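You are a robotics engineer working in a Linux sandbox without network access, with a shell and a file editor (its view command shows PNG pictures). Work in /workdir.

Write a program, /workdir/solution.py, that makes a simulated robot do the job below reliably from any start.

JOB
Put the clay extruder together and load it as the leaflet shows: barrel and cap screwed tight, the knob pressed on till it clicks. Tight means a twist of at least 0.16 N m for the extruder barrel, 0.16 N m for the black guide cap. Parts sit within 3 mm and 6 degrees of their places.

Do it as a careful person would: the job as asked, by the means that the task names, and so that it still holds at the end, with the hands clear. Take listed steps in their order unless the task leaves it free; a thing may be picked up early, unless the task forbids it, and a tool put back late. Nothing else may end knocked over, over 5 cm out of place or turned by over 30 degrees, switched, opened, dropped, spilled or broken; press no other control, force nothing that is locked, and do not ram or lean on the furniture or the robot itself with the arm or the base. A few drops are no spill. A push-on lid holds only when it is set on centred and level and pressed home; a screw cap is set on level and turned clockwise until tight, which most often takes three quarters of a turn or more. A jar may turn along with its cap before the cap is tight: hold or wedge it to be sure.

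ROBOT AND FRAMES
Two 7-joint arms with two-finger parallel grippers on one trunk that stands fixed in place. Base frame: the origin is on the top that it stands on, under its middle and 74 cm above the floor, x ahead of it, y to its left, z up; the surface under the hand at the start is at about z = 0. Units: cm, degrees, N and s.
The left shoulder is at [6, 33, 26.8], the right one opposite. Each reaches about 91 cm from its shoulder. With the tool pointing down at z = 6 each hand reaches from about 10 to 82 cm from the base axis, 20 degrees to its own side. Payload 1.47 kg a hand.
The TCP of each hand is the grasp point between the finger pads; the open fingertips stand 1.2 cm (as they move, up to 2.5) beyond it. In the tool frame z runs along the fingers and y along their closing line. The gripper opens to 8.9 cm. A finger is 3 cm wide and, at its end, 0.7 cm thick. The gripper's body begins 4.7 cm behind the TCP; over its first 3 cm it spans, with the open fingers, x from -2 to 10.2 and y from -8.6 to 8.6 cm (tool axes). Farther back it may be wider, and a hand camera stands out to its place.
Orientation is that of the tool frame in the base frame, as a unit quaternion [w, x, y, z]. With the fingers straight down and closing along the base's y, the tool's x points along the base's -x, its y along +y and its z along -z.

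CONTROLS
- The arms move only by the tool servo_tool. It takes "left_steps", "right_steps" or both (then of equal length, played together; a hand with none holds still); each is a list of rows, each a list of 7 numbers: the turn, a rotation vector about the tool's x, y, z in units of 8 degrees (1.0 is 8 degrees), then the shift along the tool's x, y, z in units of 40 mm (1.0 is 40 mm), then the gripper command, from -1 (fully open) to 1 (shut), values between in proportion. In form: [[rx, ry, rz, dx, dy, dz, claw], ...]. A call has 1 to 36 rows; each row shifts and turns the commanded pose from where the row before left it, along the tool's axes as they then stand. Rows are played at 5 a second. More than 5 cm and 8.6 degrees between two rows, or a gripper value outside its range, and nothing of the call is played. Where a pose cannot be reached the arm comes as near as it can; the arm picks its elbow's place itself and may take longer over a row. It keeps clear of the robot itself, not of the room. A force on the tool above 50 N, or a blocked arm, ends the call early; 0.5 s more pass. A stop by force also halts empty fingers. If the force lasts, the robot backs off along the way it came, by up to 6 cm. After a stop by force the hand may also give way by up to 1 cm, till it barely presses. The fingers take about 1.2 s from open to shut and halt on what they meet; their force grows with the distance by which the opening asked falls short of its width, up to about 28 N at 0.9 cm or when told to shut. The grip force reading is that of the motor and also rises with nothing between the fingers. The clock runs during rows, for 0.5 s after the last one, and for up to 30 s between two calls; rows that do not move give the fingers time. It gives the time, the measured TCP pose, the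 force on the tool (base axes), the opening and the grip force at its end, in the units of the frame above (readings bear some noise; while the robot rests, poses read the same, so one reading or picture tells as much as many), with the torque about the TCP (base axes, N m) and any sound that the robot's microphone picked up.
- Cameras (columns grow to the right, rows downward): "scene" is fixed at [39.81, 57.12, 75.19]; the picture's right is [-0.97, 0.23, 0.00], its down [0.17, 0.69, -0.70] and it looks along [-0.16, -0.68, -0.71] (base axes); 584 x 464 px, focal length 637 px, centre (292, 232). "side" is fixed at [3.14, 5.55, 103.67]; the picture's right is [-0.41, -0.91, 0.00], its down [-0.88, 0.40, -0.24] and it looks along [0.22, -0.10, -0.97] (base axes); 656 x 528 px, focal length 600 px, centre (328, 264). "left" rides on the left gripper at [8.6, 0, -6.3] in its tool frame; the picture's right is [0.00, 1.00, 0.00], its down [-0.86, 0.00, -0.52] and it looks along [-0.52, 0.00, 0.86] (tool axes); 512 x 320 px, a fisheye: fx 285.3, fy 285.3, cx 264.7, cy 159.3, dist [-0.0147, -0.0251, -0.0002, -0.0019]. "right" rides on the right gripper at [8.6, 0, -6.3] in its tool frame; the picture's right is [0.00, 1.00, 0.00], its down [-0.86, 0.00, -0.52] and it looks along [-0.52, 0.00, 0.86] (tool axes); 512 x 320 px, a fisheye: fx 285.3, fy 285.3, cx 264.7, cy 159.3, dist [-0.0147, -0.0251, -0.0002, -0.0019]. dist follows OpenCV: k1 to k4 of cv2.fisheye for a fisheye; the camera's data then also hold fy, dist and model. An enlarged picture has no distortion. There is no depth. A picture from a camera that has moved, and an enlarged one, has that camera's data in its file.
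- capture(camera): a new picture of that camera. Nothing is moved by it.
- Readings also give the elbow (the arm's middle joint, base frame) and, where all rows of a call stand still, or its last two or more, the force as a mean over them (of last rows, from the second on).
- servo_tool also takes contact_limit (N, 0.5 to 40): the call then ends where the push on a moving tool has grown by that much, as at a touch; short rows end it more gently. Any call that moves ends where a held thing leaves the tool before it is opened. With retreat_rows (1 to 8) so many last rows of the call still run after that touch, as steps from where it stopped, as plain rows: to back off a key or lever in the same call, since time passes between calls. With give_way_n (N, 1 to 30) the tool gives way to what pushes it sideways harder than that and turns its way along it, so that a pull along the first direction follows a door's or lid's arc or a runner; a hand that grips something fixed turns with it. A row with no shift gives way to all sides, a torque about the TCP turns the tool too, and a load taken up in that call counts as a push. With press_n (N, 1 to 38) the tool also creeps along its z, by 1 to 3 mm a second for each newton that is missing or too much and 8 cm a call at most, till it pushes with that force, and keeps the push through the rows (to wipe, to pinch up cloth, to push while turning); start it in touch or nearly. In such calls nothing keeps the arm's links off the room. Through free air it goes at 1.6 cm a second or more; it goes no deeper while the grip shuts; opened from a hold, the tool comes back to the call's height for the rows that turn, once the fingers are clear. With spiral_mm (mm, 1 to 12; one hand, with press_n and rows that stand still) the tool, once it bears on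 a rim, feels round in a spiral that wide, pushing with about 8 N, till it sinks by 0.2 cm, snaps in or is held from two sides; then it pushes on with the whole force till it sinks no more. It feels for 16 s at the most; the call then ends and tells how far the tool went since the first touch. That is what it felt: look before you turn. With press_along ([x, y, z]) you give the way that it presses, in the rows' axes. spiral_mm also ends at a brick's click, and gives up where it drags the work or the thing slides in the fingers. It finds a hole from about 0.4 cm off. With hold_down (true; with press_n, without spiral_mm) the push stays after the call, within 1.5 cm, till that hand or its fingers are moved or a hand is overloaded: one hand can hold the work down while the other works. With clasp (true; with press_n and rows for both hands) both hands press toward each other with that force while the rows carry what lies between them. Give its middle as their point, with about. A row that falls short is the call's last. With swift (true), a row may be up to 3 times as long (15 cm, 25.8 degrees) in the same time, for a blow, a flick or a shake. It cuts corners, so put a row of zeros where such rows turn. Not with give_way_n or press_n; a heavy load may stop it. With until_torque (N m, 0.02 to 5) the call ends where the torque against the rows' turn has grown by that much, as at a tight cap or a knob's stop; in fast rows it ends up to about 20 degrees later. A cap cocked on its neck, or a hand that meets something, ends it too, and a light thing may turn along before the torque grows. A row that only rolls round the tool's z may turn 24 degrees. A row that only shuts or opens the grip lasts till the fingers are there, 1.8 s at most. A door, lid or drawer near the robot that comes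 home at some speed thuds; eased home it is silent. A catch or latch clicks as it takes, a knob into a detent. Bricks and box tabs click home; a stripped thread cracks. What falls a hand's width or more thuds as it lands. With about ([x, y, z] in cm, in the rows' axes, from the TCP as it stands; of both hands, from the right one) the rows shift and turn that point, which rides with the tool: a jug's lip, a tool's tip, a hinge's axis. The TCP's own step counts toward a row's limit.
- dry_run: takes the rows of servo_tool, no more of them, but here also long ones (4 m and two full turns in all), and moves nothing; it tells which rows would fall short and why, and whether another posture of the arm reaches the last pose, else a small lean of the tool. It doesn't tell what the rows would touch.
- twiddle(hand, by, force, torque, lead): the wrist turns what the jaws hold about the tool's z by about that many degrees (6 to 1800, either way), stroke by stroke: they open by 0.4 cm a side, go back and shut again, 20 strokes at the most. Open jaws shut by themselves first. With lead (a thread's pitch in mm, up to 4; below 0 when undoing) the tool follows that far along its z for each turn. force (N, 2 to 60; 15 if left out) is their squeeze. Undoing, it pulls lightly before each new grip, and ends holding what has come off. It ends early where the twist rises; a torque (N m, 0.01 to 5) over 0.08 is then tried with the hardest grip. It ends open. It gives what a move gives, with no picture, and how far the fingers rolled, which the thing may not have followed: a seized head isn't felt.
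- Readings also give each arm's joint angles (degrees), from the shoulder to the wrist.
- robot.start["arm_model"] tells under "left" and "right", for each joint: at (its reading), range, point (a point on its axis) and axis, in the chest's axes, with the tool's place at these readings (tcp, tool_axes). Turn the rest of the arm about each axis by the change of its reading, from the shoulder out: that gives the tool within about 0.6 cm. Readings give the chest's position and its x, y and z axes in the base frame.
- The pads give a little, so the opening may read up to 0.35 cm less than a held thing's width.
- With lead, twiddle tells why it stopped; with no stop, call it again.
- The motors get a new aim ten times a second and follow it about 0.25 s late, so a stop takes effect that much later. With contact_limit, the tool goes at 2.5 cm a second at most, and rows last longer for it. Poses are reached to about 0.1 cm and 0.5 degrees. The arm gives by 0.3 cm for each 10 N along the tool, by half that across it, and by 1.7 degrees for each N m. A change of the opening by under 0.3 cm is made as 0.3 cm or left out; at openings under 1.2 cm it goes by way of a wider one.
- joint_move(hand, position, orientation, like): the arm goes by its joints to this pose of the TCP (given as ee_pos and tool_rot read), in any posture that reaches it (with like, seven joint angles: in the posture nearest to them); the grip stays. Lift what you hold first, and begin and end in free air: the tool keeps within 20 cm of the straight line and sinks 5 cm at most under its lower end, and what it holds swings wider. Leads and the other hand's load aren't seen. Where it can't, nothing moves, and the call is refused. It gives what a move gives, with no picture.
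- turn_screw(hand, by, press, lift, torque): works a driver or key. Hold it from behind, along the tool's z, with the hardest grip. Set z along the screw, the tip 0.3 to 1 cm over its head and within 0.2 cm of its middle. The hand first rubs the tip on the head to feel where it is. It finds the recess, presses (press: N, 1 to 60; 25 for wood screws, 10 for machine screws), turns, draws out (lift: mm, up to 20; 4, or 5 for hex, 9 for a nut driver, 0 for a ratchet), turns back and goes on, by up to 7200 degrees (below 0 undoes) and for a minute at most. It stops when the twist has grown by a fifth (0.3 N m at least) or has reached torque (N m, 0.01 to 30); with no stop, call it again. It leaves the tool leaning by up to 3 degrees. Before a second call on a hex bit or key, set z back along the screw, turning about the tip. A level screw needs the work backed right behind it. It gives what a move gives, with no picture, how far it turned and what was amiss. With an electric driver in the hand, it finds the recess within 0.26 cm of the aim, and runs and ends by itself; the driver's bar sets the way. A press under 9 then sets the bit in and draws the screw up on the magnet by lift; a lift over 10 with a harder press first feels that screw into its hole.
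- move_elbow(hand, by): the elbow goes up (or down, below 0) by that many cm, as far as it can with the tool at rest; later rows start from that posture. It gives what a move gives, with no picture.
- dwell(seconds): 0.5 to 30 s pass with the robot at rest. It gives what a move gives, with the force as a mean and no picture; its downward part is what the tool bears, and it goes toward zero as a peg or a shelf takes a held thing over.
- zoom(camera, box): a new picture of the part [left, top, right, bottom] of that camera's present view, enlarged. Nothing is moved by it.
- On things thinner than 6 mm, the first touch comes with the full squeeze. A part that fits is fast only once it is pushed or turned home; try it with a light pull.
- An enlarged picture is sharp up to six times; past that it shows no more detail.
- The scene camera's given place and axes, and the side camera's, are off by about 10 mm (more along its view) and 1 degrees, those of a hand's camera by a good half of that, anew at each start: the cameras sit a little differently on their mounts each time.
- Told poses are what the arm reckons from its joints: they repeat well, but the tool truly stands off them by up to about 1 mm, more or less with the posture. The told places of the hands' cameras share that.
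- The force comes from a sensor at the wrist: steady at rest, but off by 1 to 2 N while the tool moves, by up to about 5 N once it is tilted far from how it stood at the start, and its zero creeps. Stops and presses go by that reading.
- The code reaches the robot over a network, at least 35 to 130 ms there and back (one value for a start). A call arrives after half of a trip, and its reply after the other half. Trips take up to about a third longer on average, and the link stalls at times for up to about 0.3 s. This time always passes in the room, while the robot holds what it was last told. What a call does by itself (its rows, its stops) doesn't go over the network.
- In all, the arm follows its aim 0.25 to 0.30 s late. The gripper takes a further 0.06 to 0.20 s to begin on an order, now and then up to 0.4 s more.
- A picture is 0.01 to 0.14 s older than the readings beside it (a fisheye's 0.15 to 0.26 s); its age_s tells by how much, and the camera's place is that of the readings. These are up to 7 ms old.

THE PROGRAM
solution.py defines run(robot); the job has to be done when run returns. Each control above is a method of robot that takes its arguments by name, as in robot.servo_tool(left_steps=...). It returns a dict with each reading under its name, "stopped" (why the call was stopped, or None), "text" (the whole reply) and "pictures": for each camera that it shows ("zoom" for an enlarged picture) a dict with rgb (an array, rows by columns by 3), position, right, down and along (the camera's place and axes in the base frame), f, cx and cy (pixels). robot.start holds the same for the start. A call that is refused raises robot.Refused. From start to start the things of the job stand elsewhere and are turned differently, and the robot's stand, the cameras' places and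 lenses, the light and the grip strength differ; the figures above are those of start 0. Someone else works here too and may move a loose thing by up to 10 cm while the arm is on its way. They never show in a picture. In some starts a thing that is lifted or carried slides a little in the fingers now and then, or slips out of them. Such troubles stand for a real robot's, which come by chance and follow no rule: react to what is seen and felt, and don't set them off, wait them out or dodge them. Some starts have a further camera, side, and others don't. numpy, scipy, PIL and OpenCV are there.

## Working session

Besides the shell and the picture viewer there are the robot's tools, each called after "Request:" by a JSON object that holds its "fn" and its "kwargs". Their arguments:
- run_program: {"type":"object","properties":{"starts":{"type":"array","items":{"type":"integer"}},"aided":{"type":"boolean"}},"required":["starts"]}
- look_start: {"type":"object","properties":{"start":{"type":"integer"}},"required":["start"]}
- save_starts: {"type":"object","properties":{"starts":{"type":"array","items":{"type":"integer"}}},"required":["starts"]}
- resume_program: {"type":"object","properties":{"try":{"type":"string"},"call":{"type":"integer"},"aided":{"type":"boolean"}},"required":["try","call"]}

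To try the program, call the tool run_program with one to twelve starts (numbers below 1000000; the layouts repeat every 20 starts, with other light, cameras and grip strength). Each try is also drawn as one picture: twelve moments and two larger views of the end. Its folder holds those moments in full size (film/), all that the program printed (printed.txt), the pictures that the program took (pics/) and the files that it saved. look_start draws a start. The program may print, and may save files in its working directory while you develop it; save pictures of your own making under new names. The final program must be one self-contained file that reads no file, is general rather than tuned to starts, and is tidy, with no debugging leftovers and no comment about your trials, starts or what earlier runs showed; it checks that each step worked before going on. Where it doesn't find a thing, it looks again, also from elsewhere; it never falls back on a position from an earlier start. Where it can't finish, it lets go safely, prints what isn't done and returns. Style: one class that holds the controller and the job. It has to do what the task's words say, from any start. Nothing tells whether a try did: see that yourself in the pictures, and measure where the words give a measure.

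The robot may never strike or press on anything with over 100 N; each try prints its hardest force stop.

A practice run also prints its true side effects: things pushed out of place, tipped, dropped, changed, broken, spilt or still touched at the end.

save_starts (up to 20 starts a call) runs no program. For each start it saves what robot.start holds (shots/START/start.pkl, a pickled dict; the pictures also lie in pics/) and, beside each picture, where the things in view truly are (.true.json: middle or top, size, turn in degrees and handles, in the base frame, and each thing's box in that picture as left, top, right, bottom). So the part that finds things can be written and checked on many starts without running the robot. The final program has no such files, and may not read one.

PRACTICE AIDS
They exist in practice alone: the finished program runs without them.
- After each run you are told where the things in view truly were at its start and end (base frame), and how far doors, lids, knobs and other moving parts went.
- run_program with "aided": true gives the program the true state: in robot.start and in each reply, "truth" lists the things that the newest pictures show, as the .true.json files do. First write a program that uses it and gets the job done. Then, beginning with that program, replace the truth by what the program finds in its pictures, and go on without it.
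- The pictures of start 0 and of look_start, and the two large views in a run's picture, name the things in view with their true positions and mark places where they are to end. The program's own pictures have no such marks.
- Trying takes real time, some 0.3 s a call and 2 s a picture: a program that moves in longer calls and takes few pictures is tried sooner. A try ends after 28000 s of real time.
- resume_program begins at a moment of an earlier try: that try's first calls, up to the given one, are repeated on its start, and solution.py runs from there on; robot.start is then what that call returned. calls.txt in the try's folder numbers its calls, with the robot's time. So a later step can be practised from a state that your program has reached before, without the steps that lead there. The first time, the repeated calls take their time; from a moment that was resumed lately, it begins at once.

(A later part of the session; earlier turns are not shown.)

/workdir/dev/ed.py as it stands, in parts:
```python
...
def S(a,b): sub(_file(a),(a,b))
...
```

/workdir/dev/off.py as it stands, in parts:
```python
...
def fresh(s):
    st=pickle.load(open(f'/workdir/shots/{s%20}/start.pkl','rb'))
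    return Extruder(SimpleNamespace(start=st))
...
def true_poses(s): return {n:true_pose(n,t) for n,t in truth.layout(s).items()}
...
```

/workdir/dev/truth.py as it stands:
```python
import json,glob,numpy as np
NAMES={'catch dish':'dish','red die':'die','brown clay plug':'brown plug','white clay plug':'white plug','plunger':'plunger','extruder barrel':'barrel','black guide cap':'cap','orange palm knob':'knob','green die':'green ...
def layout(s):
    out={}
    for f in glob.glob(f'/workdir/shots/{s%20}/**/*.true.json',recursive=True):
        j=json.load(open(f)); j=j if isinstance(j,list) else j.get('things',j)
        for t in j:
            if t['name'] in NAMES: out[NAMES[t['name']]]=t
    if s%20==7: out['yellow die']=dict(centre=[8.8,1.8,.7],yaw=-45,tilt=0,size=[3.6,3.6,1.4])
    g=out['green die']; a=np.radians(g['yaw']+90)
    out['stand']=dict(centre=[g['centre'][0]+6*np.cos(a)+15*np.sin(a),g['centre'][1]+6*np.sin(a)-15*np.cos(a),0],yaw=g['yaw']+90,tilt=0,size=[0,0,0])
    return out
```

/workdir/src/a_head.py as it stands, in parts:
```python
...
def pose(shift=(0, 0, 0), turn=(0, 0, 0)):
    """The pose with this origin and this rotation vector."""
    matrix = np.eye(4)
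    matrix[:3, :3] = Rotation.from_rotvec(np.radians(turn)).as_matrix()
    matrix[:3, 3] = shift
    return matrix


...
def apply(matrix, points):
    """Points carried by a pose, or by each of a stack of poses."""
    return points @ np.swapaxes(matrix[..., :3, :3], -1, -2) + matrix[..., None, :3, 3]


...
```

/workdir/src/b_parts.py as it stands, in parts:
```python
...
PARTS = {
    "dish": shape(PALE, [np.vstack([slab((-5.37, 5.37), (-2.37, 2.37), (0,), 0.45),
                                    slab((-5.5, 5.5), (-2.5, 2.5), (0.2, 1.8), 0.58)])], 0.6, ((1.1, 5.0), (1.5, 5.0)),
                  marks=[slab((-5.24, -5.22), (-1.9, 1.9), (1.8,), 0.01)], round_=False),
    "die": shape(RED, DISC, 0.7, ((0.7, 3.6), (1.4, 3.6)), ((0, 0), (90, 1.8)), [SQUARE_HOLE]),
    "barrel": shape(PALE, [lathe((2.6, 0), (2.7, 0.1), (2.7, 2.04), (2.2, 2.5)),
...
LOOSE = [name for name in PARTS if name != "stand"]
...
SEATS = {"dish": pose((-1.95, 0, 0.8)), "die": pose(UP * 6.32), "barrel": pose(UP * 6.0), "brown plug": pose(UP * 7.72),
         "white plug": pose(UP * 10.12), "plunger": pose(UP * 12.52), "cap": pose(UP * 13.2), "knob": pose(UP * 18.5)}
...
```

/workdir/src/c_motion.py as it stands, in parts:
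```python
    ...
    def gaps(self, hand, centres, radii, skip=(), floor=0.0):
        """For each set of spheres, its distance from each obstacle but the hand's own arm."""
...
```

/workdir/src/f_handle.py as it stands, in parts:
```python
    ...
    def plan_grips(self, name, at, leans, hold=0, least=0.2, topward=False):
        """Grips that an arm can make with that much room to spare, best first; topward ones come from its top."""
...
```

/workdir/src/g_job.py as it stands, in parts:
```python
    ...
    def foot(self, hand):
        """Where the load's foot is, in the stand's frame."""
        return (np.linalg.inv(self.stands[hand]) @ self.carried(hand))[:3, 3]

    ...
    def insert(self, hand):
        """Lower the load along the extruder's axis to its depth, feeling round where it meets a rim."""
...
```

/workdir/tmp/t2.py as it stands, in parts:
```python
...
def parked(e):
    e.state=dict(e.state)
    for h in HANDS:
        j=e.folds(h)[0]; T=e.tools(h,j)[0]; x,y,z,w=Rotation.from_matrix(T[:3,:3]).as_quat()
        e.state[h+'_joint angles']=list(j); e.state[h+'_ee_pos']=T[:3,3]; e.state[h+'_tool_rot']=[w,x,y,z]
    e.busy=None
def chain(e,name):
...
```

```bash
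cd /workdir && cat src/g_job.py; cat dev/hook.py dev/drop.py dev/res.sh dev/off.py dev/ed.py; cat tmp/t2.py tmp/tr.sh
```

```text
    # ---- fitting the parts ----

    def present(self, hand, seats, ways):
        """Carry the load over its place and measure it there; gives the tool's poses along the way in.

        seats are the load's possible poses in the stand's frame, ways the offsets by which it may get there.
        """
        load, stand = self.loads[hand], self.stands[hand]
        choices = [[moved(seat, offset) for offset in way] for seat, way in product(seats, ways)]
        paths = stand @ np.array(choices) @ np.linalg.inv(load.pose)
        costs = [abs(heading(-path[0, :, 0])) / 60 + index % len(ways) * 0.5 for index, path in enumerate(paths)]
        plans = self.rank(hand, paths, costs, self.hand_spheres(self.opening(hand), load), ["stand"])
        way = np.array(choices[self.reach(hand, plans)])
        self.rest()
        if not self.feel(hand):
            raise Trouble(f"the {load.name} is not seen in the fingers")
        return stand @ way @ np.linalg.inv(load.pose)

    def foot(self, hand):
        """Where the load's foot is, in the stand's frame."""
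        return (np.linalg.inv(self.stands[hand]) @ self.carried(hand))[:3, 3]

    def press(self, hand, force, **options):
        """Push along the fingers for two seconds; gives what was heard."""
        reply = self.call("servo_tool", **{hand + "_steps": self.still(hand, 10)}, press_n=force, **options)
        self.aims[hand] = self.tool(hand)
        return reply.get("heard")

    def insert(self, hand):
        """Lower the load along the extruder's axis to its depth, feeling round where it meets a rim."""
        name = self.loads[hand].name
        mouth, depth = ENTRIES[name]
        seats = [pose(UP * mouth, (0, 0, yaw)) for yaw in range(0, 360, 90 if name == "die" else 15)]
        tool = self.present(hand, seats, [[UP * 5, UP * 2.5, UP * 0]])[-1]
        self.move(hand, moved(tool, UP * 0.4), stride=1.0, contact_limit=10)
        for rims in range(3):
            if rims:
                self.press(hand, 8, spiral_mm=4)
                self.confirm_hold(hand)
            self.sink(hand, moved(self.aims[hand], UP * (depth - 0.4 - self.foot(hand)[2])), 0.08, 3)
            self.confirm_hold(hand)
            if self.foot(hand)[2] < depth + 0.25:
                return
        raise Trouble(f"the {name} stops {self.foot(hand)[2] - depth:.1f} cm too high")

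    def bring_dish(self, hand):
        """Lower the dish behind or beside the stand's ring."""
        ways = [[(x, y, 8.5), (x, y, 4), (x, y, 1.0), (x, 0, 1.0), (-0.8, 0, 0.7), (0, 0, 0.1)]
                for x, y in ((-7.4, 0), (-1.2, 6.6), (-1.2, -6.6))]
        way = self.present(hand, [SEATS["dish"]], ways)
        self.move(hand, way[2], stride=0.5, contact_limit=6)

    def slide_dish(self, hand):
        """Carry the dish under the ring, set it between the rails and slide it up to the post."""
        stand, load = self.stands[hand], self.loads[hand]
        x, y, _ = self.foot(hand) - SEATS["dish"][:3, 3]
        for offset in ((x, y, 1.0), (min(x, -0.8), 0, 1.0), (-0.8, 0, 0.7)):
            goal = stand @ moved(SEATS["dish"], offset)
            self.move(hand, goal @ np.linalg.inv(load.pose), stride=0.5, contact_limit=6)
            self.feel(hand)
        self.sink(hand, moved(goal @ np.linalg.inv(load.pose), UP * -1.3), 0.08, 2.5)
        self.move(hand, moved(self.aims[hand], UP * 0.1))
        self.sink(hand, moved(self.aims[hand], stand[:3, 0] * 1.4), 0.08, 3)
        self.confirm_hold(hand)
        self.let_go(hand, 10)

    def screw(self, hand):
        """Turn what the hand holds clockwise till it is tight."""
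        name = self.loads[hand].name
        for _ in range(3):
            stopped = self.call("twiddle", hand=hand, by=720, force=20, torque=TIGHT, lead=2.0)["stopped"]
            self.aims[hand] = self.tool(hand)
            if stopped:
                break
        self.let_go(hand, 7)
        if "torque" not in (stopped or ""):
            raise Trouble(f"the {name} does not come tight")

    def click_knob(self, hand):
        """Let go of the knob, and press on its dome with the shut fingers till it clicks."""
        dome = apply(self.stands[hand], UP[None] * (self.foot(hand)[2] + PARTS["knob"].height))[0]
        self.let_go(hand, 3)
        self.set_opening(hand, 0)
        over = downward(dome + UP * (fingertip(0) + 0.4), heading(self.tool(hand)[:, 1]) - 90)
        self.move(hand, over, contact_limit=6)
        self.sink(hand, moved(over, UP * -1.0), 0.06, 3)
        clicked = any(self.press(hand, force) for force in (21, 28))
        self.move(hand, moved(over, UP * 4))
        self.set_opening(hand, WIDE_OPEN)
        if not clicked:
            raise Trouble("the knob does not click")

    def seated(self, name):
        """Whether a part is seen to sit at its place."""
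        at = self.sight(name, self.stands[self.busy] @ SEATS[name], 0.2)
        if at is not None:
            at = np.linalg.inv(self.stands[self.busy]) @ at
            self.trace("check", name, at)
        return at is not None and np.linalg.norm((at - SEATS[name])[:3, 3]) < 0.3 and at[2, 2] > np.cos(np.radians(5))

    # ---- the job ----

    def attempt(self, name, bring, fasten):
        """Take a part from wherever it is to its place, make it fast there and see that it sits."""
        if not self.loads[self.busy] and name not in self.things:
            self.search(name)
        if self.loads[self.busy] or not self.at_stand(name, self.things[name]):
            bring(self.fetch(name))
        elif fasten:
            self.grasp(name)
        if fasten:
            fasten(self.busy)
        elif self.loads[self.busy]:
            self.let_go(self.busy, 5)
        self.things[name] = self.stand @ SEATS[name]
        if not self.seated(name):
            del self.things[name]
            raise Trouble(f"the {name} is not seen at its place")
        self.fitted[name] = self.things.pop(name)

    def recover(self):
        """After a mishap, get the working hand back into free air, with its load if it still has it."""
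        hand = self.busy
        self.rest(2.0)
        self.aims[hand] = self.tool(hand)
        load = self.loads[hand]
        if load and self.holds(hand) and load.name == "dish" and self.at_stand("dish", self.carried(hand)):
            self.sink(hand, moved(self.aims[hand], UP * -2), 0.08, 2.5)  # the ring is in the way of lifting it
            self.let_go(hand, 0)
        elif load and not self.holds(hand):
            self.let_go(hand, 0)
        for _ in range(6):
            if self.travel_gaps(hand, self.joints(hand)).min() > 1.5:
                break
            self.head_for(hand, raised(self.aims[hand], 3), 1.0, contact_limit=10)

    def install(self, name, bring, fasten=None):
        """Fit a part; after a mishap, begin again from where it then is."""
        for _ in range(ATTEMPTS):
            load = self.loads[self.busy]
            try:
                return self.attempt(name, bring, fasten)
            except Trouble as trouble:
                print(f"Once more: {trouble}.")
                self.trace("TROUBLE", trouble)
            with suppress(Trouble):
                self.recover()
                if load and self.loads[self.busy] is load:  # this hold has failed twice
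                    self.set_down(self.busy)
        raise Trouble(f"the {name} could not be fitted")

    def stand_back(self):
        """Put down whatever is still held, and fold the arm away."""
        hand = self.busy
        with suppress(Trouble):
            if hand and self.loads[hand]:
                self.set_down(hand)
        with suppress(Trouble):
            if hand and self.loads[hand]:
                self.sink(hand, moved(self.aims[hand], UP * -self.foot(hand)[2]), 0.5, 4)
                self.let_go(hand, HOVER)
        with suppress(Trouble):
            if hand:
                self.park(hand)

    def assemble(self):
        """Do the leaflet's steps in their order, and tell how far they got."""
        try:
            self.survey()
            self.trace("surveyed")
            self.install("dish", self.bring_dish, self.slide_dish)
            self.install("die", self.insert)
            self.install("barrel", self.insert, self.screw)
            self.install("brown plug", self.insert)
            self.install("white plug", self.insert)
            self.install("plunger", self.insert)
            self.install("cap", self.insert, self.screw)
            self.install("knob", self.insert, self.click_knob)
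            print("The extruder is put together and loaded.")
        except Trouble as trouble:
            print(f"Giving up: {trouble}. Not fitted: {', '.join(name for name in SEATS if name not in self.fitted)}.")
        self.stand_back()


def run(robot):
    Extruder(robot).assemble()


# ---------------- practice hook ----------------
import pickle, time, traceback, sys
np.set_printoptions(precision=2, suppress=True, linewidth=200)
NAMES={'catch dish':'dish','red die':'die','brown clay plug':'brown plug','white clay plug':'white plug','plunger':'plunger','extruder barrel':'barrel','black guide cap':'cap','orange palm knob':'knob','green die':'green die','yellow die':'yellow die','clay extruder leaflet':'leaflet'}
def _v(T): return f"{T[:3,3]} {turn_of(T).round(1)}"
def _mid(n,T): return apply(T,UP[None]*PARTS[n].height/2)[0]
class Dev(Extruder):
    LOUD=False
    def __init__(self,robot):
        self.lines=[]; self.tries={}; self.truth={}; self.scores={}; self.n=0; self.log=[]; self.t0=time.time()
        super().__init__(robot)
    def say(self,*a):
        line=f"[{self.n} {self.state['time']:.0f}s] "+' '.join(str(x) for x in a); self.lines.append(line)
        if self.LOUD: print(line)
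    def call(self,control,**a):
        self.n+=1
        r=super().call(control,**a)
        for t in r.get('truth') or []:
            if t['name'] in NAMES: self.truth[NAMES[t['name']]]=t
        extra={k:v for k,v in r.items() if not k.startswith(('left_','right_','chest')) and k not in('text','time','pictures','truth') and v is not None and not any(w in k for w in('taken','joints allow','times; it'))}
        h=a.get('hand') or ('left' if 'left_steps' in a else 'right' if 'right_steps' in a else None)
        if h and control!='joint_move':
            T=np.linalg.inv(self.stands[h])@self.tool(h) if h in self.stands else self.tool(h)
            self.say('  ~',control[:5],h[0],len(a.get(h+'_steps',[])),T[:3,3],f'yaw {heading(T[:,1])-90:.1f}',T[:2,2]*57.3,'F',r[h+'_ft_force'],r[h+'_wrist_torque'],'o',r[h+'_opening'],r[h+'_grasp_force'],{k:str(v)[:200] for k,v in extra.items() if not k.startswith('stopped in')} or '')
        elif extra: self.say('   ',control,extra)
        return r
    def view(self,hand,picture):
        v=super().view(hand,picture); v.n=self.n; v.rgb=picture['rgb']; return v
    def tr(self,n,at):
        t=self.truth.get(n)
        return '' if t is None else f"err {_mid(n,at)-t['centre']} true z {t['centre'][2]} tilt {t['tilt']} yaw {t['yaw']} vs {heading(at[:,0]):.0f}"
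    def keep(self,tag,view,**k):
        self.log.append(dict(tag=tag,view={a:b for a,b in vars(view).items() if a not in('image','lines','colours')},mounts=dict(self.mounts),truth=dict(self.truth),things=dict(self.things),fitted=dict(self.fitted),stand=self.stand,leaflet=self.leaflet,**k))
    def update(self,views,anyhow=True):
        for v in views: self.keep('update',v,many=len(views))
        self.scores={}; super().update(views,anyhow)
    def trace(self,tag,*w):
        if tag=='calibrated': self.say(tag,w[0],f'q {w[1]:.2f} mount',w[2][:6],'stand',_v(self.stand),'lean',w[2][15:17])
        elif tag=='surveyed':
            self.say(tag,'leaflet',_v(self.leaflet),' '.join(f"{n[:3]} {self.scores.get(n,0):.2f}"+('/MISS' if n not in self.things else f"/{np.linalg.norm(_mid(n,self.things[n])-self.truth[n]['centre']):.1f}" if n in self.truth else '') for n in LOOSE))
        elif tag=='hover':
            n,p,m=w; self.say(tag,n,p.hand,f'cost {p.cost:.1f} yaw {heading(p.grip.tool[:,1])-90:.0f} lean {p.grip.lean} hold {p.grip.hold} score {m or 0:.2f}',self.tr(n,self.things[n]) if n in self.things else 'MISS')
        elif tag=='inspect': n,v,at,q=w; self.keep(tag,v,name=n,at=at); self.say(tag,n,f'q {q:.2f}',self.tr(n,at))
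        elif tag=='spotted':
            n,sc,at=w; self.scores[n]=sc
            if sc>0.55 and n in self.things: self.say('MOVED',n,f'{sc:.2f}',self.things[n][:3,3],'->',at[:3,3],self.tr(n,at))
        elif tag=='feel':
            h,v,a,fits=w; n=self.loads[h].name; q,b=max(fits,key=lambda f:f[0]); self.keep(tag,v,name=n,at=v.tool@b,prior=a)
            self.say(tag,n,f'q {fits[0][0]:.2f} {fits[1][0]:.2f} open {self.opening(h)} d',_mid(n,b)-_mid(n,a),turn_of(b@np.linalg.inv(a)).round(1),'mid',_mid(n,b),self.tr(n,self.tool(h)@b))
        elif tag=='pinned':
            n,vs,pt,q,at=w
            for v in vs: self.keep(tag,v,name=n,at=at,point=pt,call=self.n)
            self.say(tag,n,pt,f'views {len(vs)} q {q:.2f}',*(() if at is None else (f'tilt {np.degrees(np.arccos(min(at[2,2],1))):.0f}',self.tr(n,at))))
        elif tag=='base': n,v,a,b,q=w; self.keep(tag,v,name=n,at=b,prior=a); self.say(tag,n,f'q {q:.2f} d',(b-a)[:3,3])
        elif tag=='sink':
            h,g,s=w; L=self.loads[h]
            self.say(tag,'left',(self.tool(h)-g)[:3,3],'foot',(np.linalg.inv(self.stands[h])@self.tool(h)@L.pose)[:3,3] if L else '','F',self.state[h+'_ft_force'],self.state[h+'_wrist_torque'])
        elif tag=="check": self.say(tag,w[0],_v(w[1]))
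        else: self.say(tag,*w)
    def fetch(self,name):
        k=self.tries[name]=self.tries.get(name,0)+1; tag=name.replace(' ','_')+(str(k) if k>1 else '')
        self.snapshot(tag); h=super().fetch(name); self.snapshot(tag+'_held'); return h
    def restore(self,path):
        vars(self).update(pickle.load(open(path,'rb')))
    def head_for(self,hand,goal,stride,**o):
        r=super().head_for(hand,goal,stride,**o)
        if not r: self.lines[-1]+=f" miss {(self.tool(hand)-goal)[:3,3]}"
        return r
    def snapshot(self,name):
        self.say('SNAPSHOT',name)
        self.state_={k:v for k,v in self.state.items() if k!='pictures'}
        pickle.dump({k:v for k,v in vars(self).items() if k not in('robot','log','lines','rays','state','t0')},open(f'snap_{name}.pkl','wb'))
    def finish(self):
        self.say(f'real {time.time()-self.t0:.0f}s')
        pickle.dump(self.log,open('log.pkl','wb')); open('trace.txt','w').write('\n'.join(self.lines)+'\n')
def run(robot):
    e=Dev(robot)
    try: e.assemble(); e.snapshot('end')
    except Exception: e.say(traceback.format_exc()[-1500:]); print(e.lines[-1][-200:])
    finally: e.finish()
# ---------------- practice only: let go at random moments, to exercise the recovery ----------------
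class Drop(Dev):
    RATE=1/16
    def due(self,hand,seconds):
        if not hasattr(self,'drops'):
            self.drops={}; self.dice=np.random.default_rng(int(abs(self.robot.start['pictures']['scene']['position'][0])*1e4))
        L=self.loads[hand]
        if L is None or self.claws[hand]<0.9 or getattr(self,'dropping',0) or self.drops.get(L.name,0)>=1+(L.name=='barrel'): return False
        return self.dice.random()<1-np.exp(-self.RATE*seconds)
    def drop(self,hand):
        n=self.loads[hand].name; self.drops[n]=self.drops.get(n,0)+1
        at=np.linalg.inv(self.stand)@self.carried(hand)
        self.set_opening(hand,self.opening(hand)+1.4); self.set_opening(hand,0)
        self.say('DROP',n,'from',at[:3,3],'up',round(at[2,2],2)); self.fell=n
        return 'stopped: test drop'
    def head_for(self,hand,goal,stride,**o):
        a=self.aims[hand]; d=np.linalg.norm((goal-a)[:3,3])
        if d>0.2 and self.due(hand,min(0.2*d/stride+0.4,3)):
            f=self.dice.uniform(0.15,1); g=a@pose(turn=turn_of(np.linalg.inv(a)@goal)*f); g[:3,3]=(a+(goal-a)*f)[:3,3]
            return super().head_for(hand,g,stride,**o) or self.drop(hand)
        return super().head_for(hand,goal,stride,**o)
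    def call(self,control,**a):
        if control=='joint_move' and self.due(a['hand'],3):
            h=a['hand']; j=self.joints(h); j=j+self.dice.uniform(0.1,1)*(np.array(a['like'])-j); T=self.tools(h,j)[0]
            x,y,z,w=Rotation.from_matrix(T[:3,:3]).as_quat().tolist()
            r=super().call(control,hand=h,position=T[:3,3].tolist(),orientation=[w,x,y,z],like=j.tolist()); self.aims[h]=self.tool(h)
            return dict(r,stopped=r['stopped'] or self.drop(h))
        r=super().call(control,**a)
        n=getattr(self,'fell',None)
        for t in (r.get('truth') or []) if n and control in('capture','zoom') else []:
            if NAMES.get(t['name'])==n:
                self.say('LANDED',n,apply(np.linalg.inv(self.stand),np.array([t['centre']]))[0],'base',t['centre'],'tilt',t['tilt']); self.fell=None
        return r
Dev=Drop
#!/bin/bash
# res.sh RUN SNAP body.py : build a solution that restores a snapshot and runs body(e)
cd /workdir; d=$(ls -d runs/$1* | head -1)
cat dev/hook.py $3 > dev/probe.py
cat >> dev/probe.py <<EOF
def run(robot):
    e=Dev.__new__(Dev); e.robot=robot; e.state=robot.start; e.lines=[]; e.log=[]; e.rays={}; e.t0=time.time()
    e.restore('/workdir/$d/snap_$2.pkl')
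    try: body(e); e.snapshot('end')
    except Exception: e.say(traceback.format_exc()[-1200:]); print(e.lines[-1][-300:])
    finally: e.finish()
EOF
./build.sh dev/probe.py; echo $d; grep "SNAPSHOT $2\$" $d/trace.txt
import sys,pickle,glob,time,numpy as np,cv2
sys.path.insert(0,'/workdir'); sys.path.insert(0,'/workdir/dev')
from types import SimpleNamespace
import truth
np.set_printoptions(precision=2,suppress=True,linewidth=200)
S={}
exec(compile(''.join(open(f).read() for f in sorted(glob.glob('/workdir/src/*.py'))),'joined','exec'),S)
globals().update({k:v for k,v in S.items() if not k.startswith('__')})
def fresh(s):
    st=pickle.load(open(f'/workdir/shots/{s%20}/start.pkl','rb'))
    return Extruder(SimpleNamespace(start=st))
def true_pose(n,t):
    if n=='leaflet': return pose((*t['centre'][:2],0),(0,0,t['yaw']+90))@pose((-9.65,0,0))
    if n=='stand': return pose(t['centre'],(0,0,t['yaw']))
    return pose(t['centre'],(0,0,t['yaw']+(90 if n=='dish' else 0)))@pose(turn=(0,t['tilt'],0))@pose((0,0,-PARTS[n].height/2))
def true_poses(s): return {n:true_pose(n,t) for n,t in truth.layout(s).items()}
PAL=dict(wood=(60,110,160),pale=(230,230,230),black=(40,40,40),brown=(20,50,110),red=(0,0,255),orange=(0,140,255),green=(0,200,0),yellow=(0,255,255),blue=(255,80,0))
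def paint(c):
    im=np.zeros(c.shape+(3,),np.uint8)+np.uint8([120,0,120])
    for k,v in PAL.items(): im[c==S[k.upper()]]=v
    return im
import json
from PIL import Image
def load_view(e,png,hand,opening=8.88):
    j=json.load(open(png[:-4]+'.json')); j['rgb']=np.array(Image.open(png).convert('RGB'))
    v=e.view(hand,j); v.opening=opening; v.rgb=j['rgb']; return v
def log_view(l):
    v=SimpleNamespace(**l['view']); v.image=cv2.GaussianBlur(v.rgb.astype(np.float32),(0,0),0.8); return v
def draw(e,v,items,k=1,screens=True):
    im=cv2.resize(v.rgb[...,::-1].copy(),None,fx=k,fy=k,interpolation=cv2.INTER_CUBIC)
    for n,at,col in items:
        _,px,_=e.outline(v,PARTS[n],np.linalg.inv(e.eye(v))@at,e.screens(v) if screens else [])
        for p in px: cv2.circle(im,tuple(np.round(((p+.5)*k-.5)*16).astype(int)),12,col,-1,cv2.LINE_AA,4)
    return im
def tile(ims,cols,out):
    h=max(i.shape[0] for i in ims); w=max(i.shape[1] for i in ims); rows=-(-len(ims)//cols)
    g=np.zeros((h*rows,w*cols,3),np.uint8)
    for k,i in enumerate(ims): g[k//cols*h:k//cols*h+i.shape[0],k%cols*w:k%cols*w+i.shape[1]]=i
    cv2.imwrite(out,g)
def from_snap(run,snap):
    d=glob.glob(f'/workdir/runs/{run}*')[0]; s=int(d.split('start')[1].split('_')[0]); e=fresh(s)
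    z=pickle.load(open(f'{d}/snap_{snap}.pkl','rb')); st=z.pop('state_',None); vars(e).update(z)
    if st: e.state=st
    return e
def sub(p,*pairs):
    p='/workdir/'+p; s=open(p).read()
    for a,b in pairs:
        assert s.count(a)==1,(p,s.count(a),a)
        s=s.replace(a,b)
    open(p,'w').write(s)
def cut(p,a,b,new):
    p='/workdir/'+p; s=open(p).read()
    i=s.index(a); j=s.index(b,i) if b else len(s)
    open(p,'w').write(s[:i]+new+s[j:])
import glob
def _file(a):
    f=[p for p in glob.glob('/workdir/src/*.py') if a in open(p).read()]
    assert len(f)==1,(f,a)
    return f[0][9:]
def S(a,b): sub(_file(a),(a,b))
def C(a,b,new): cut(_file(a),a,b,new)
import sys; sys.path.insert(0,'dev')
from off import *
def parked(e):
    e.state=dict(e.state)
    for h in HANDS:
        j=e.folds(h)[0]; T=e.tools(h,j)[0]; x,y,z,w=Rotation.from_matrix(T[:3,:3]).as_quat()
        e.state[h+'_joint angles']=list(j); e.state[h+'_ee_pos']=T[:3,3]; e.state[h+'_tool_rot']=[w,x,y,z]
    e.busy=None
def chain(e,name):
    out=[]
    for k in range(4):
        p=e.choose_grip(name)[0]; out.append(f"{p.hand[0]} y{heading(p.grip.tool[:,1])-90:.0f} t{p.grip.lean} c{p.cost:.1f}")
        p.load=p.grip.load
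        if p.load.pose[2,2]<-.99: return out
        plans,rests=e.plan_rests(p.hand,p.load,True)
        if not plans: plans,rests=e.plan_rests(p.hand,p.load,False)
        e.things[name]=rests[plans[0][1]]
    return out+['FAIL']
if __name__=='__main__':
  for s in range(20):
    e=fresh(s); parked(e); T=true_poses(s); e.leaflet=T.pop('leaflet',None); e.stand=pose((32.5,T['green die'][1,3]-15,0)); T.pop('stand',None)
    e.things={n:T[n] for n in LOOSE if n in T and n not in('dish','die')}; e.fitted={n:e.stand@SEATS[n] for n in('dish','die')}
    t=time.time()
    try: print(s,chain(e,'barrel'),f'{time.time()-t:.1f}s')
    except Trouble as x: print(s,x)
#!/bin/sh
# tr.sh RUN [from-pattern] : trace without per-call lines
grep -v '  ~ ' /workdir/runs/$1*/trace.txt | cut -c1-${2:-200}
```

```bash
cd /workdir && nproc && time python3 tmp/t2.py 2>&1 | tail -30
```

```text
2
0 ['r y-191 t(-45, 0) c9.2', 'l y30 t(0, 0) c2.8'] 3.8s
1 ['l y89 t(-35, 0) c4.8', 'l y0 t(0, 0) c2.0'] 5.8s
2 ['l y5 t(0, 0) c2.7', 'r y-60 t(-35, 0) c5.0', 'l y0 t(0, 0) c2.1'] 7.8s
3 ['r y0 t(-15, 0) c3.8', 'r y-60 t(45, 0) c5.0', 'r y0 t(0, 0) c2.4'] 8.6s
4 ['l y62 t(0, 0) c3.3', 'r y-60 t(45, 0) c5.3', 'l y30 t(0, 0) c2.2'] 7.0s
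5 ['l y-268 t(0, 0) c3.9', 'l y0 t(45, 0) c4.3', 'l y0 t(0, 0) c2.3'] 7.8s
6 ['r y-7 t(45, 0) c4.3', 'r y0 t(0, 0) c2.1'] 3.6s
7 ['l y2 t(45, 0) c5.1', 'l y0 t(0, 0) c2.5'] 4.1s
8 ['r y-30 t(0, 0) c2.4', 'r y-60 t(45, 0) c5.1', 'r y0 t(0, 0) c2.2'] 7.3s
9 ['l y13 t(0, 0) c2.2', 'r y-60 t(-35, 0) c4.7', 'r y0 t(0, 0) c2.1'] 7.7s
10 ['l y-207 t(-15, 0) c4.4', 'l y-240 t(-35, 0) c4.9', 'r y0 t(0, 0) c2.1'] 7.6s
11 ['r y3 t(0, 0) c2.1', 'l y-240 t(-35, 0) c4.9', 'l y30 t(0, 0) c2.3'] 8.0s
12 ['r y-85 t(-45, 0) c6.1', 'l y0 t(0, 0) c2.0'] 4.5s
13 ['r y-78 t(-35, 0) c5.5', 'r y0 t(0, 0) c2.2'] 4.2s
14 ['r y-60 t(45, 0) c7.2', 'l y-30 t(0, 0) c2.5'] 3.9s
15 ['l y41 t(45, 0) c11.2', 'l y-45 t(0, 0) c2.5'] 5.1s
16 ['l y86 t(-35, 0) c5.1', 'l y30 t(0, 0) c2.7'] 4.6s
17 ['l y-39 t(0, 0) c2.9', 'l y0 t(45, 0) c4.2', 'r y0 t(0, 0) c2.3'] 7.1s
18 ['l y5 t(0, 0) c2.3', 'l y30 t(45, 0) c4.9', 'l y-30 t(0, 0) c2.4'] 8.9s
19 ['l y-103 t(20, -24) c7.6', 'l y0 t(45, 0) c4.2', 'l y-30 t(0, 0) c2.4'] 10.4s
real	2m8.591s
user	2m7.247s
sys	0m1.142s
```

```bash
cd /workdir && cat > tmp/t9.py <<'EOF'
import sys; sys.path.insert(0,'dev'); sys.path.insert(0,'tmp')
from off import *
from t2 import parked, chain
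rng=np.random.default_rng(int(sys.argv[1]))
order=list(SEATS)
cases=[('barrel',2),('cap',1),('cap',2),('knob',1),('knob',2),('plunger',1),('brown plug',1),('die',1),('barrel',0)]
for k,(n,ri) in enumerate(cases*int(sys.argv[2])):
    s=int(rng.integers(20))
    e=fresh(s); parked(e); T=true_poses(s); e.leaflet=T.pop('leaflet',None); e.stand=pose((32.5,T['green die'][1,3]-15,0)); T.pop('stand',None)
    done=order[:order.index(n)]
    e.things={m:T[m] for m in LOOSE if m in T and m not in done and m!=n}; e.fitted={m:e.stand@SEATS[m] for m in done}
    tilt,h=PARTS[n].rests[ri]
    for _ in range(100):
        at=pose((rng.uniform(8,45),rng.uniform(-35,35),h),(0,0,rng.uniform(0,360)))@pose(turn=(0,tilt,0))
        sp=PARTS[n].spheres
        g=e.gaps('left',apply(at,sp[:,:3])[None],sp[:,3],['feet'],floor=-50)[0]
        if g[:-3].min()>0.1 and g[-2]>-0.5 and min(np.linalg.norm(at[:2,3]-a.foot[:2]) for a in e.arms.values())>11: break
    e.things[n]=at
    t=time.time()
    try: print(s,n,tilt,at[:3,3],f'gap {g[1:-3].min():.1f} leaflet {g[-2]:.1f}',chain(e,n),f'{time.time()-t:.1f}s',flush=True)
    except Trouble as x: print(s,n,tilt,at[:3,3],f'gap {g[1:-3].min():.1f} leaflet {g[-2]:.1f}',x,f'{time.time()-t:.1f}s',flush=True)
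EOF
(python3 tmp/t9.py 1 2 > tmp/o1.txt 2>&1 &) ; timeout 560 python3 tmp/t9.py 2 2 > tmp/o2.txt 2>&1; sleep 5; cat tmp/o1.txt tmp/o2.txt
```

```text
9 barrel 180 [ 43.17 -24.91   8.  ] gap 4.9 leaflet 2.7 no grip reaches the barrel 2.9s
10 cap 90 [19.54 -5.37  2.8 ] gap 1.8 leaflet 26.1 ['r y-62 t(-35, 0) c8.2', 'l y-30 t(-35, 0) c4.8', 'l y0 t(0, 0) c2.4'] 8.2s
5 cap 180 [ 28.33 -33.07   1.6 ] gap 28.1 leaflet 21.2 no grip reaches the cap 7.7s
8 knob 90 [ 27.91 -11.92   1.9 ] gap 6.0 leaflet 18.1 ['l y-256 t(-35, 0) c5.0', 'l y0 t(0, 0) c2.3'] 5.4s
2 knob 180 [ 24.78 -25.62   2.2 ] gap 9.7 leaflet 19.9 no grip reaches the knob 6.1s
6 plunger 102 [43.58 15.74  1.84] gap 6.7 leaflet 4.2 ['r y-165 t(55, 0) c7.9', 'l y30 t(0, 0) c2.2'] 3.9s
18 brown plug 90 [12.29  8.64  1.6 ] gap 8.0 leaflet 25.2 ['r y-80 t(0, 0) c3.4', 'r y-30 t(45, 0) c5.0', 'r y-30 t(0, 0) c2.7'] 9.6s
5 die 90 [30.68 29.21  1.8 ] gap 3.3 leaflet 13.1 ['r y14 t(0, 0) c3.5', 'r y30 t(45, 0) c4.4', 'l y0 t(0, 0) c2.3'] 9.2s
14 barrel 95 [ 25.   -30.64   2.85] gap 1.9 leaflet 11.0 ['l y51 t(15, 0) c3.6', 'l y30 t(45, 0) c4.9', 'l y-30 t(0, 0) c2.5'] 7.8s
10 barrel 180 [39.55  6.51  8.  ] gap 3.5 leaflet 7.7 no grip reaches the barrel 3.0s
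6 cap 90 [13.47 22.37  2.8 ] gap 10.0 leaflet 26.1 ['r y66 t(-35, 0) c6.3', 'r y0 t(0, 0) c2.4'] 3.2s
16 cap 180 [ 37.12 -21.59   1.6 ] gap 13.3 leaflet 5.0 no grip reaches the cap 8.0s
7 knob 90 [40.43 -1.97  1.9 ] gap 15.7 leaflet 1.4 ['l y-261 t(-20, -24) c7.2', 'r y-90 t(-35, 0) c4.9', 'l y0 t(0, 0) c2.3'] 9.8s
3 knob 180 [ 8.26 10.2   2.2 ] gap 6.2 leaflet 38.4 no grip reaches the knob 7.5s
8 plunger 102 [ 18.43 -19.93   1.84] gap 11.2 leaflet 28.0 ['l y-130 t(-35, 0) c7.1', 'l y-30 t(55, 0) c5.0', 'l y0 t(0, 0) c2.4'] 7.5s
16 brown plug 90 [37.79 32.46  1.6 ] gap 7.9 leaflet 10.2 ['r y54 t(-35, 0) c5.3', 'l y45 t(0, 0) c2.6'] 4.2s
0 die 90 [41.1  -5.41  1.8 ] gap 0.7 leaflet 8.8 ['l y32 t(35, 0) c10.0', 'l y0 t(45, 0) c4.2', 'l y-15 t(0, 0) c2.3'] 7.7s
9 barrel 95 [ 8.91 12.14  2.85] gap 3.8 leaflet 25.8 ['r y-29 t(45, 0) c5.4', 'r y0 t(0, 0) c2.1'] 4.8s
16 barrel 180 [19.04 22.    8.  ] gap 3.6 leaflet 25.9 ['r y-0 t(45, 0) c4.2', 'l y-30 t(-35, 0) c5.0', 'l y0 t(0, 0) c2.2'] 8.9s
5 cap 90 [30.2 16.   2.8] gap 1.7 leaflet 13.3 ['r y-112 t(15, 0) c7.7', 'r y-60 t(-35, 0) c4.7', 'l y0 t(0, 0) c2.2'] 9.8s
17 cap 180 [18.17 11.02  1.6 ] gap 5.2 leaflet 25.5 no grip reaches the cap 8.3s
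1 knob 90 [13.55 -4.72  1.9 ] gap 7.4 leaflet 34.5 ['r y61 t(55, 0) c6.0', 'r y0 t(0, 0) c2.3', 'r y0 t(55, 0) c4.7', 'r y0 t(0, 0) c2.3'] 10.0s
18 knob 180 [31.43 32.72  2.2 ] gap 10.5 leaflet 10.4 no grip reaches the knob 6.9s
8 plunger 102 [ 22.49 -21.89   1.84] gap 8.5 leaflet 24.4 ['l y-55 t(0, 0) c3.6', 'l y30 t(55, 0) c5.1', 'l y-30 t(0, 0) c2.4'] 7.7s
11 brown plug 90 [40.97 19.29  1.6 ] gap 8.2 leaflet 10.1 ['l y-245 t(-35, 0) c4.9', 'r y0 t(0, 0) c2.2'] 5.1s
10 die 90 [42.2  -2.04  1.8 ] gap 1.6 leaflet 7.0 ['r y-110 t(-35, 0) c9.4', 'r y0 t(0, 0) c2.1'] 6.2s
14 barrel 95 [ 11.87 -20.87   2.85] gap 7.5 leaflet 19.4 ['l y-39 t(20, -24) c6.6', 'l y0 t(45, 0) c4.3', 'l y-30 t(0, 0) c2.5'] 11.7s
2 barrel 180 [33.15 24.45  8.  ] gap 3.3 leaflet 12.6 no grip reaches the barrel 2.4s
9 cap 90 [27.11  6.54  2.8 ] gap 2.4 leaflet 14.0 ['r y-50 t(0, 0) c4.4', 'r y-60 t(-35, 0) c4.6', 'l y0 t(0, 0) c2.1'] 9.9s
8 cap 180 [20.54  1.6   1.6 ] gap 0.7 leaflet 22.3 no grip reaches the cap 7.9s
5 knob 90 [ 9.43 14.14  1.9 ] gap 9.9 leaflet 33.6 ['r y-16 t(15, 0) c3.4', 'l y-240 t(-35, 0) c5.1', 'l y0 t(0, 0) c2.3'] 8.9s
2 knob 180 [41.22 23.46  2.2 ] gap 10.5 leaflet 5.4 no grip reaches the knob 6.6s
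13 plunger 102 [29.91 18.61  1.84] gap 4.8 leaflet 9.4 ['r y-33 t(0, 0) c2.7', 'r y-30 t(0, 0) c2.6', 'r y-30 t(0, 0) c2.6', 'r y-30 t(0, 0) c2.6', 'FAIL'] 12.6s
19 brown plug 90 [ 15.26 -22.98   1.6 ] gap 7.1 leaflet 28.4 ['r y-115 t(-35, 0) c8.8', 'l y-15 t(0, 0) c2.3'] 3.8s
15 die 90 [11.68 -3.46  1.8 ] gap 1.0 leaflet 35.3 ['l y-184 t(-15, 0) c7.5', 'l y0 t(45, 0) c5.3', 'l y-120 t(0, 0) c3.2'] 6.9s
12 barrel 95 [26.74 32.53  2.85] gap 6.4 leaflet 22.0 ['r y-98 t(15, 0) c4.1', 'l y90 t(45, 0) c7.0', 'r y0 t(0, 0) c2.2'] 7.0s
```

```bash
cd /workdir && python3 - <<'EOF'
import sys; sys.path.insert(0,'dev')
from ed import *
S('''        tilts = [(tilt, 0) for tilt in (0, 15, -15, 35, -35, 45, -45, 55)]
        rolls = list(product((0, 20, -20, 45, -45), (0, 12, -12, 24, -24) if abs(at[2, 2]) <= 0.8 else (0,)))
''','''        tilts = [(tilt, 0) for tilt in (0, 15, -15, 35, -35, 45, -45, 55)]
        rolls = list(product((0, 20, -20, 45, -45), (0, 12, -12, 24, -24) if abs(at[2, 2]) <= 0.8 else (0,)))
        if at[2, 2] < -0.8:  # only a slanting grip can lay down what stands on its head
            tilts = rolls = [(45, 0), (-45, 0), (55, 0)]
''')
S('''        onward = ((plan, self.plan_grips(name, rests[plan[1]], [(0 if standing else 45, 0)], least=1.5, topward=True))
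                  for plan in plans[:30])
''','''        leans = [(0 if standing else 55 if name == "plunger" else 45, 0)]
        onward = ((plan, self.plan_grips(name, rests[plan[1]], leans, least=1.5, topward=True)) for plan in plans[:30])
''')
EOF
sed -i "s/^cases=.*/cases=[('barrel',2),('cap',2),('knob',2),('plunger',1)]/" tmp/t9.py
(python3 tmp/t9.py 1 4 > tmp/o1.txt 2>&1 &) ; timeout 560 python3 tmp/t9.py 2 4 > tmp/o2.txt 2>&1; sleep 10; cat tmp/o1.txt tmp/o2.txt
```

```text
9 barrel 180 [ 43.17 -24.91   8.  ] gap 4.9 leaflet 2.7 ['l y0 t(-45, 0) c4.6', 'r y-60 t(-35, 0) c4.7', 'r y0 t(0, 0) c2.1'] 8.2s
10 cap 180 [19.54 -5.37  1.6 ] gap 1.7 leaflet 25.5 ['l y-150 t(55, 0) c13.0', 'l y-210 t(-35, 0) c5.6', 'l y0 t(0, 0) c2.4'] 15.1s
5 knob 180 [ 28.33 -33.07   2.2 ] gap 30.3 leaflet 22.2 no grip reaches the knob 5.8s
8 plunger 102 [19.22 -3.26  1.84] gap 0.2 leaflet 21.8 ['l y48 t(0, 0) c5.0', 'l y-30 t(55, 0) c5.0', 'l y0 t(0, 0) c2.4'] 10.5s
7 barrel 180 [ 15.53 -16.64   8.  ] gap 4.3 leaflet 27.0 ['l y0 t(45, 0) c4.2', 'r y-30 t(-35, 0) c4.9', 'l y0 t(0, 0) c2.1'] 7.6s
8 cap 180 [18.38 -1.04  1.6 ] gap 2.9 leaflet 24.4 ['l y-75 t(55, 0) c9.1', 'l y60 t(0, 0) c2.9', 'r y-150 t(-35, 0) c5.0', 'l y0 t(0, 0) c2.2'] 19.1s
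14 knob 180 [34.82  2.89  2.2 ] gap 3.0 leaflet 8.3 no grip reaches the knob 5.6s
19 plunger 102 [12.29  8.64  1.84] gap 7.9 leaflet 32.7 ['r y-80 t(-15, 0) c5.3', 'r y-60 t(55, 0) c5.7', 'l y30 t(0, 0) c2.2'] 8.6s
7 barrel 180 [ 41.94 -32.23   8.  ] gap 0.4 leaflet 14.2 ['l y0 t(-45, 0) c4.6', 'l y60 t(45, 0) c6.4', 'l y0 t(0, 0) c2.5'] 7.6s
12 cap 180 [ 25.   -30.64   1.6 ] gap 0.2 leaflet 14.0 ['l y-240 t(55, 0) c8.7', 'l y-30 t(55, 0) c5.2', 'l y-15 t(0, 0) c2.3'] 8.3s
15 knob 180 [ 29.94 -16.79   2.2 ] gap 18.7 leaflet 16.9 no grip reaches the knob 5.9s
17 plunger 102 [13.47 22.37  1.84] gap 11.0 leaflet 31.0 ['r y66 t(-35, 0) c7.9', 'r y0 t(0, 0) c2.3'] 4.5s
15 barrel 180 [15.09 21.17  8.  ] gap 8.2 leaflet 32.4 ['r y0 t(55, 0) c4.7', 'l y-60 t(-35, 0) c6.1', 'l y-45 t(0, 0) c2.5'] 8.0s
15 cap 180 [40.43 -1.97  1.6 ] gap 5.4 leaflet 7.6 ['l y-105 t(55, 0) c5.8', 'l y30 t(-35, 0) c5.0', 'r y0 t(0, 0) c2.1'] 9.3s
18 knob 180 [31.89 15.39  2.2 ] gap 0.3 leaflet 8.3 no grip reaches the knob 3.9s
0 plunger 102 [ 18.43 -19.93   1.84] gap 11.9 leaflet 29.7 ['l y-130 t(-35, 0) c6.2', 'l y-210 t(55, 0) c9.0', 'l y-15 t(0, 0) c2.3'] 6.3s
16 barrel 180 [19.04 22.    8.  ] gap 3.6 leaflet 25.9 ['r y-0 t(45, 0) c4.2', 'l y-30 t(-35, 0) c5.0', 'l y0 t(0, 0) c2.2'] 7.9s
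5 cap 180 [30.2 16.   1.6] gap 0.2 leaflet 12.7 ['l y90 t(55, 0) c11.7', 'l y0 t(55, 0) c4.7', 'l y0 t(0, 0) c2.3'] 15.7s
17 knob 180 [18.17 11.02  2.2 ] gap 6.0 leaflet 26.5 no grip reaches the knob 6.1s
1 plunger 102 [13.55 -4.72  1.84] gap 7.6 leaflet 34.5 ['l y61 t(0, 0) c3.7', 'l y30 t(55, 0) c7.1', 'l y-30 t(0, 0) c2.4'] 7.0s
18 barrel 180 [31.43 32.72  8.  ] gap 10.1 leaflet 10.1 ['r y-45 t(45, 0) c5.0', 'l y-120 t(-35, 0) c7.2', 'r y0 t(0, 0) c2.3'] 8.6s
8 cap 180 [ 22.49 -21.89   1.6 ] gap 7.5 leaflet 22.8 ['l y0 t(55, 0) c4.7', 'l y60 t(0, 0) c2.9', 'r y-150 t(-35, 0) c5.0', 'l y0 t(0, 0) c2.2'] 13.6s
11 knob 180 [40.97 19.29  2.2 ] gap 6.7 leaflet 9.2 no grip reaches the knob 5.5s
10 plunger 102 [42.2  -2.04  1.84] gap 0.9 leaflet 6.9 ['l y72 t(20, -12) c11.7', 'l y30 t(55, 0) c6.3', 'l y0 t(0, 0) c2.2'] 7.7s
14 barrel 180 [ 11.87 -20.87   8.  ] gap 7.5 leaflet 23.8 ['r y-90 t(-45, 0) c5.8', 'r y-60 t(45, 0) c5.4', 'r y0 t(0, 0) c2.1'] 8.0s
2 cap 180 [33.15 24.45  1.6 ] gap 2.6 leaflet 11.6 ['r y-150 t(55, 0) c7.1', 'r y-60 t(-35, 0) c5.0', 'l y0 t(0, 0) c2.1'] 7.5s
9 knob 180 [27.11  6.54  2.2 ] gap 2.0 leaflet 14.3 no grip reaches the knob 6.1s
8 plunger 102 [24.21 27.46  1.84] gap 2.1 leaflet 19.2 ['r y41 t(0, 0) c3.1', 'r y60 t(55, 0) c6.3', 'l y0 t(0, 0) c2.4'] 7.7s
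1 barrel 180 [26.43 13.48  8.  ] gap 2.7 leaflet 23.7 ['r y-15 t(45, 0) c4.3', 'l y-240 t(-35, 0) c4.9', 'r y0 t(0, 0) c2.1'] 8.4s
16 cap 180 [ 27.34 -19.86   1.6 ] gap 4.7 leaflet 13.7 ['r y45 t(55, 0) c7.2', 'l y60 t(-35, 0) c4.6', 'l y-15 t(0, 0) c2.3'] 8.8s
10 knob 180 [29.91 18.61  2.2 ] gap 3.1 leaflet 14.8 no grip reaches the knob 6.7s
0 plunger 102 [ 15.26 -22.98   1.84] gap 9.9 leaflet 30.1 ['l y-115 t(-15, 0) c5.1', 'l y0 t(55, 0) c4.7', 'l y-15 t(0, 0) c2.3'] 6.7s
```

```bash
cd /workdir && python3 - <<'EOF'
import sys; sys.path.insert(0,'dev')
from ed import *
S('''            aside = 1.2 * np.sin(np.radians(tilt)) * (abs(there[2, 2]) > 0.8)
            tool = tool @ pose(turn=(0, tilt, 0)) @ pose((aside, 0, (0.5 if standing else 1.2) - tip))
''','''            aside, depth = (1.2 * np.sin(np.radians(tilt)), 0.5) if abs(there[2, 2]) > 0.8 else (0, 1.2)
            tool = tool @ pose(turn=(0, tilt, 0)) @ pose((aside, 0, depth - tip))
''')
EOF
sed -i "s/^cases=.*/cases=[('barrel',2),('cap',2),('knob',2),('knob',2)]/" tmp/t9.py
(python3 tmp/t9.py 1 2 > tmp/o1.txt 2>&1 &) ; timeout 560 python3 tmp/t9.py 2 2 > tmp/o2.txt 2>&1; sleep 10; cat tmp/o1.txt tmp/o2.txt
```

```text
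9 barrel 180 [ 43.17 -24.91   8.  ] gap 4.9 leaflet 2.7 ['l y0 t(-45, 0) c4.6', 'r y-60 t(-35, 0) c4.7', 'r y0 t(0, 0) c2.1'] 8.5s
10 cap 180 [19.54 -5.37  1.6 ] gap 1.7 leaflet 25.5 ['l y45 t(45, 0) c9.3', 'l y-210 t(-35, 0) c5.6', 'l y0 t(0, 0) c2.4'] 12.3s
5 knob 180 [ 28.33 -33.07   2.2 ] gap 30.3 leaflet 22.2 ['r y-120 t(-45, 0) c5.4', 'r y-90 t(-35, 0) c4.8', 'l y0 t(0, 0) c2.1'] 8.9s
8 knob 180 [ 27.91 -11.92   2.2 ] gap 4.8 leaflet 18.1 ['l y0 t(-45, 0) c5.0', 'l y-210 t(-35, 0) c5.6', 'l y0 t(0, 0) c2.3'] 8.6s
2 barrel 180 [ 24.78 -25.62   8.  ] gap 5.9 leaflet 20.0 ['l y15 t(45, 0) c4.4', 'r y-60 t(-35, 0) c5.0', 'l y0 t(0, 0) c2.1'] 7.0s
6 cap 180 [ 15.53 -16.64   1.6 ] gap 0.1 leaflet 30.1 ['l y-45 t(45, 0) c8.3', 'r y-180 t(-35, 0) c5.8', 'r y0 t(0, 0) c2.4'] 6.9s
1 knob 180 [25.95 33.65  2.2 ] gap 10.1 leaflet 25.3 ['r y-60 t(55, 0) c5.7', 'r y-90 t(-35, 0) c5.0', 'r y0 t(0, 0) c2.1'] 8.4s
5 knob 180 [12.29  8.64  2.2 ] gap 8.1 leaflet 29.8 ['r y45 t(55, 0) c5.7', 'l y0 t(-35, 0) c4.5', 'l y0 t(0, 0) c2.3'] 8.5s
16 barrel 180 [19.04 22.    8.  ] gap 3.6 leaflet 25.9 ['r y-0 t(45, 0) c4.2', 'l y-30 t(-35, 0) c5.0', 'l y0 t(0, 0) c2.2'] 8.7s
5 cap 180 [30.2 16.   1.6] gap 0.2 leaflet 12.7 ['r y-255 t(45, 0) c6.9', 'l y0 t(-35, 0) c4.4', 'l y0 t(0, 0) c2.3'] 9.5s
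17 knob 180 [18.17 11.02  2.2 ] gap 6.0 leaflet 26.5 ['r y0 t(55, 0) c4.8', 'r y0 t(0, 0) c2.3', 'r y0 t(55, 0) c4.7', 'l y-15 t(0, 0) c2.3'] 10.5s
1 knob 180 [13.55 -4.72  2.2 ] gap 7.5 leaflet 33.8 ['r y-120 t(-45, 0) c5.5', 'r y0 t(0, 0) c2.3', 'r y0 t(55, 0) c4.7', 'r y0 t(0, 0) c2.3'] 11.0s
18 barrel 180 [31.43 32.72  8.  ] gap 10.1 leaflet 10.1 ['r y-60 t(45, 0) c5.1', 'l y-120 t(-35, 0) c7.2', 'r y0 t(0, 0) c2.3'] 8.5s
8 cap 180 [ 22.49 -21.89   1.6 ] gap 7.5 leaflet 22.8 ['l y0 t(45, 0) c4.2', 'l y60 t(0, 0) c2.9', 'r y-150 t(-35, 0) c5.0', 'l y0 t(0, 0) c2.2'] 14.2s
11 knob 180 [40.97 19.29  2.2 ] gap 6.7 leaflet 9.2 ['r y-45 t(-45, 0) c5.1', 'l y-60 t(-35, 0) c7.3', 'l y0 t(0, 0) c2.2'] 8.6s
10 knob 180 [42.2  -2.04  2.2 ] gap 1.7 leaflet 6.2 no grip reaches the knob 0.9s
```

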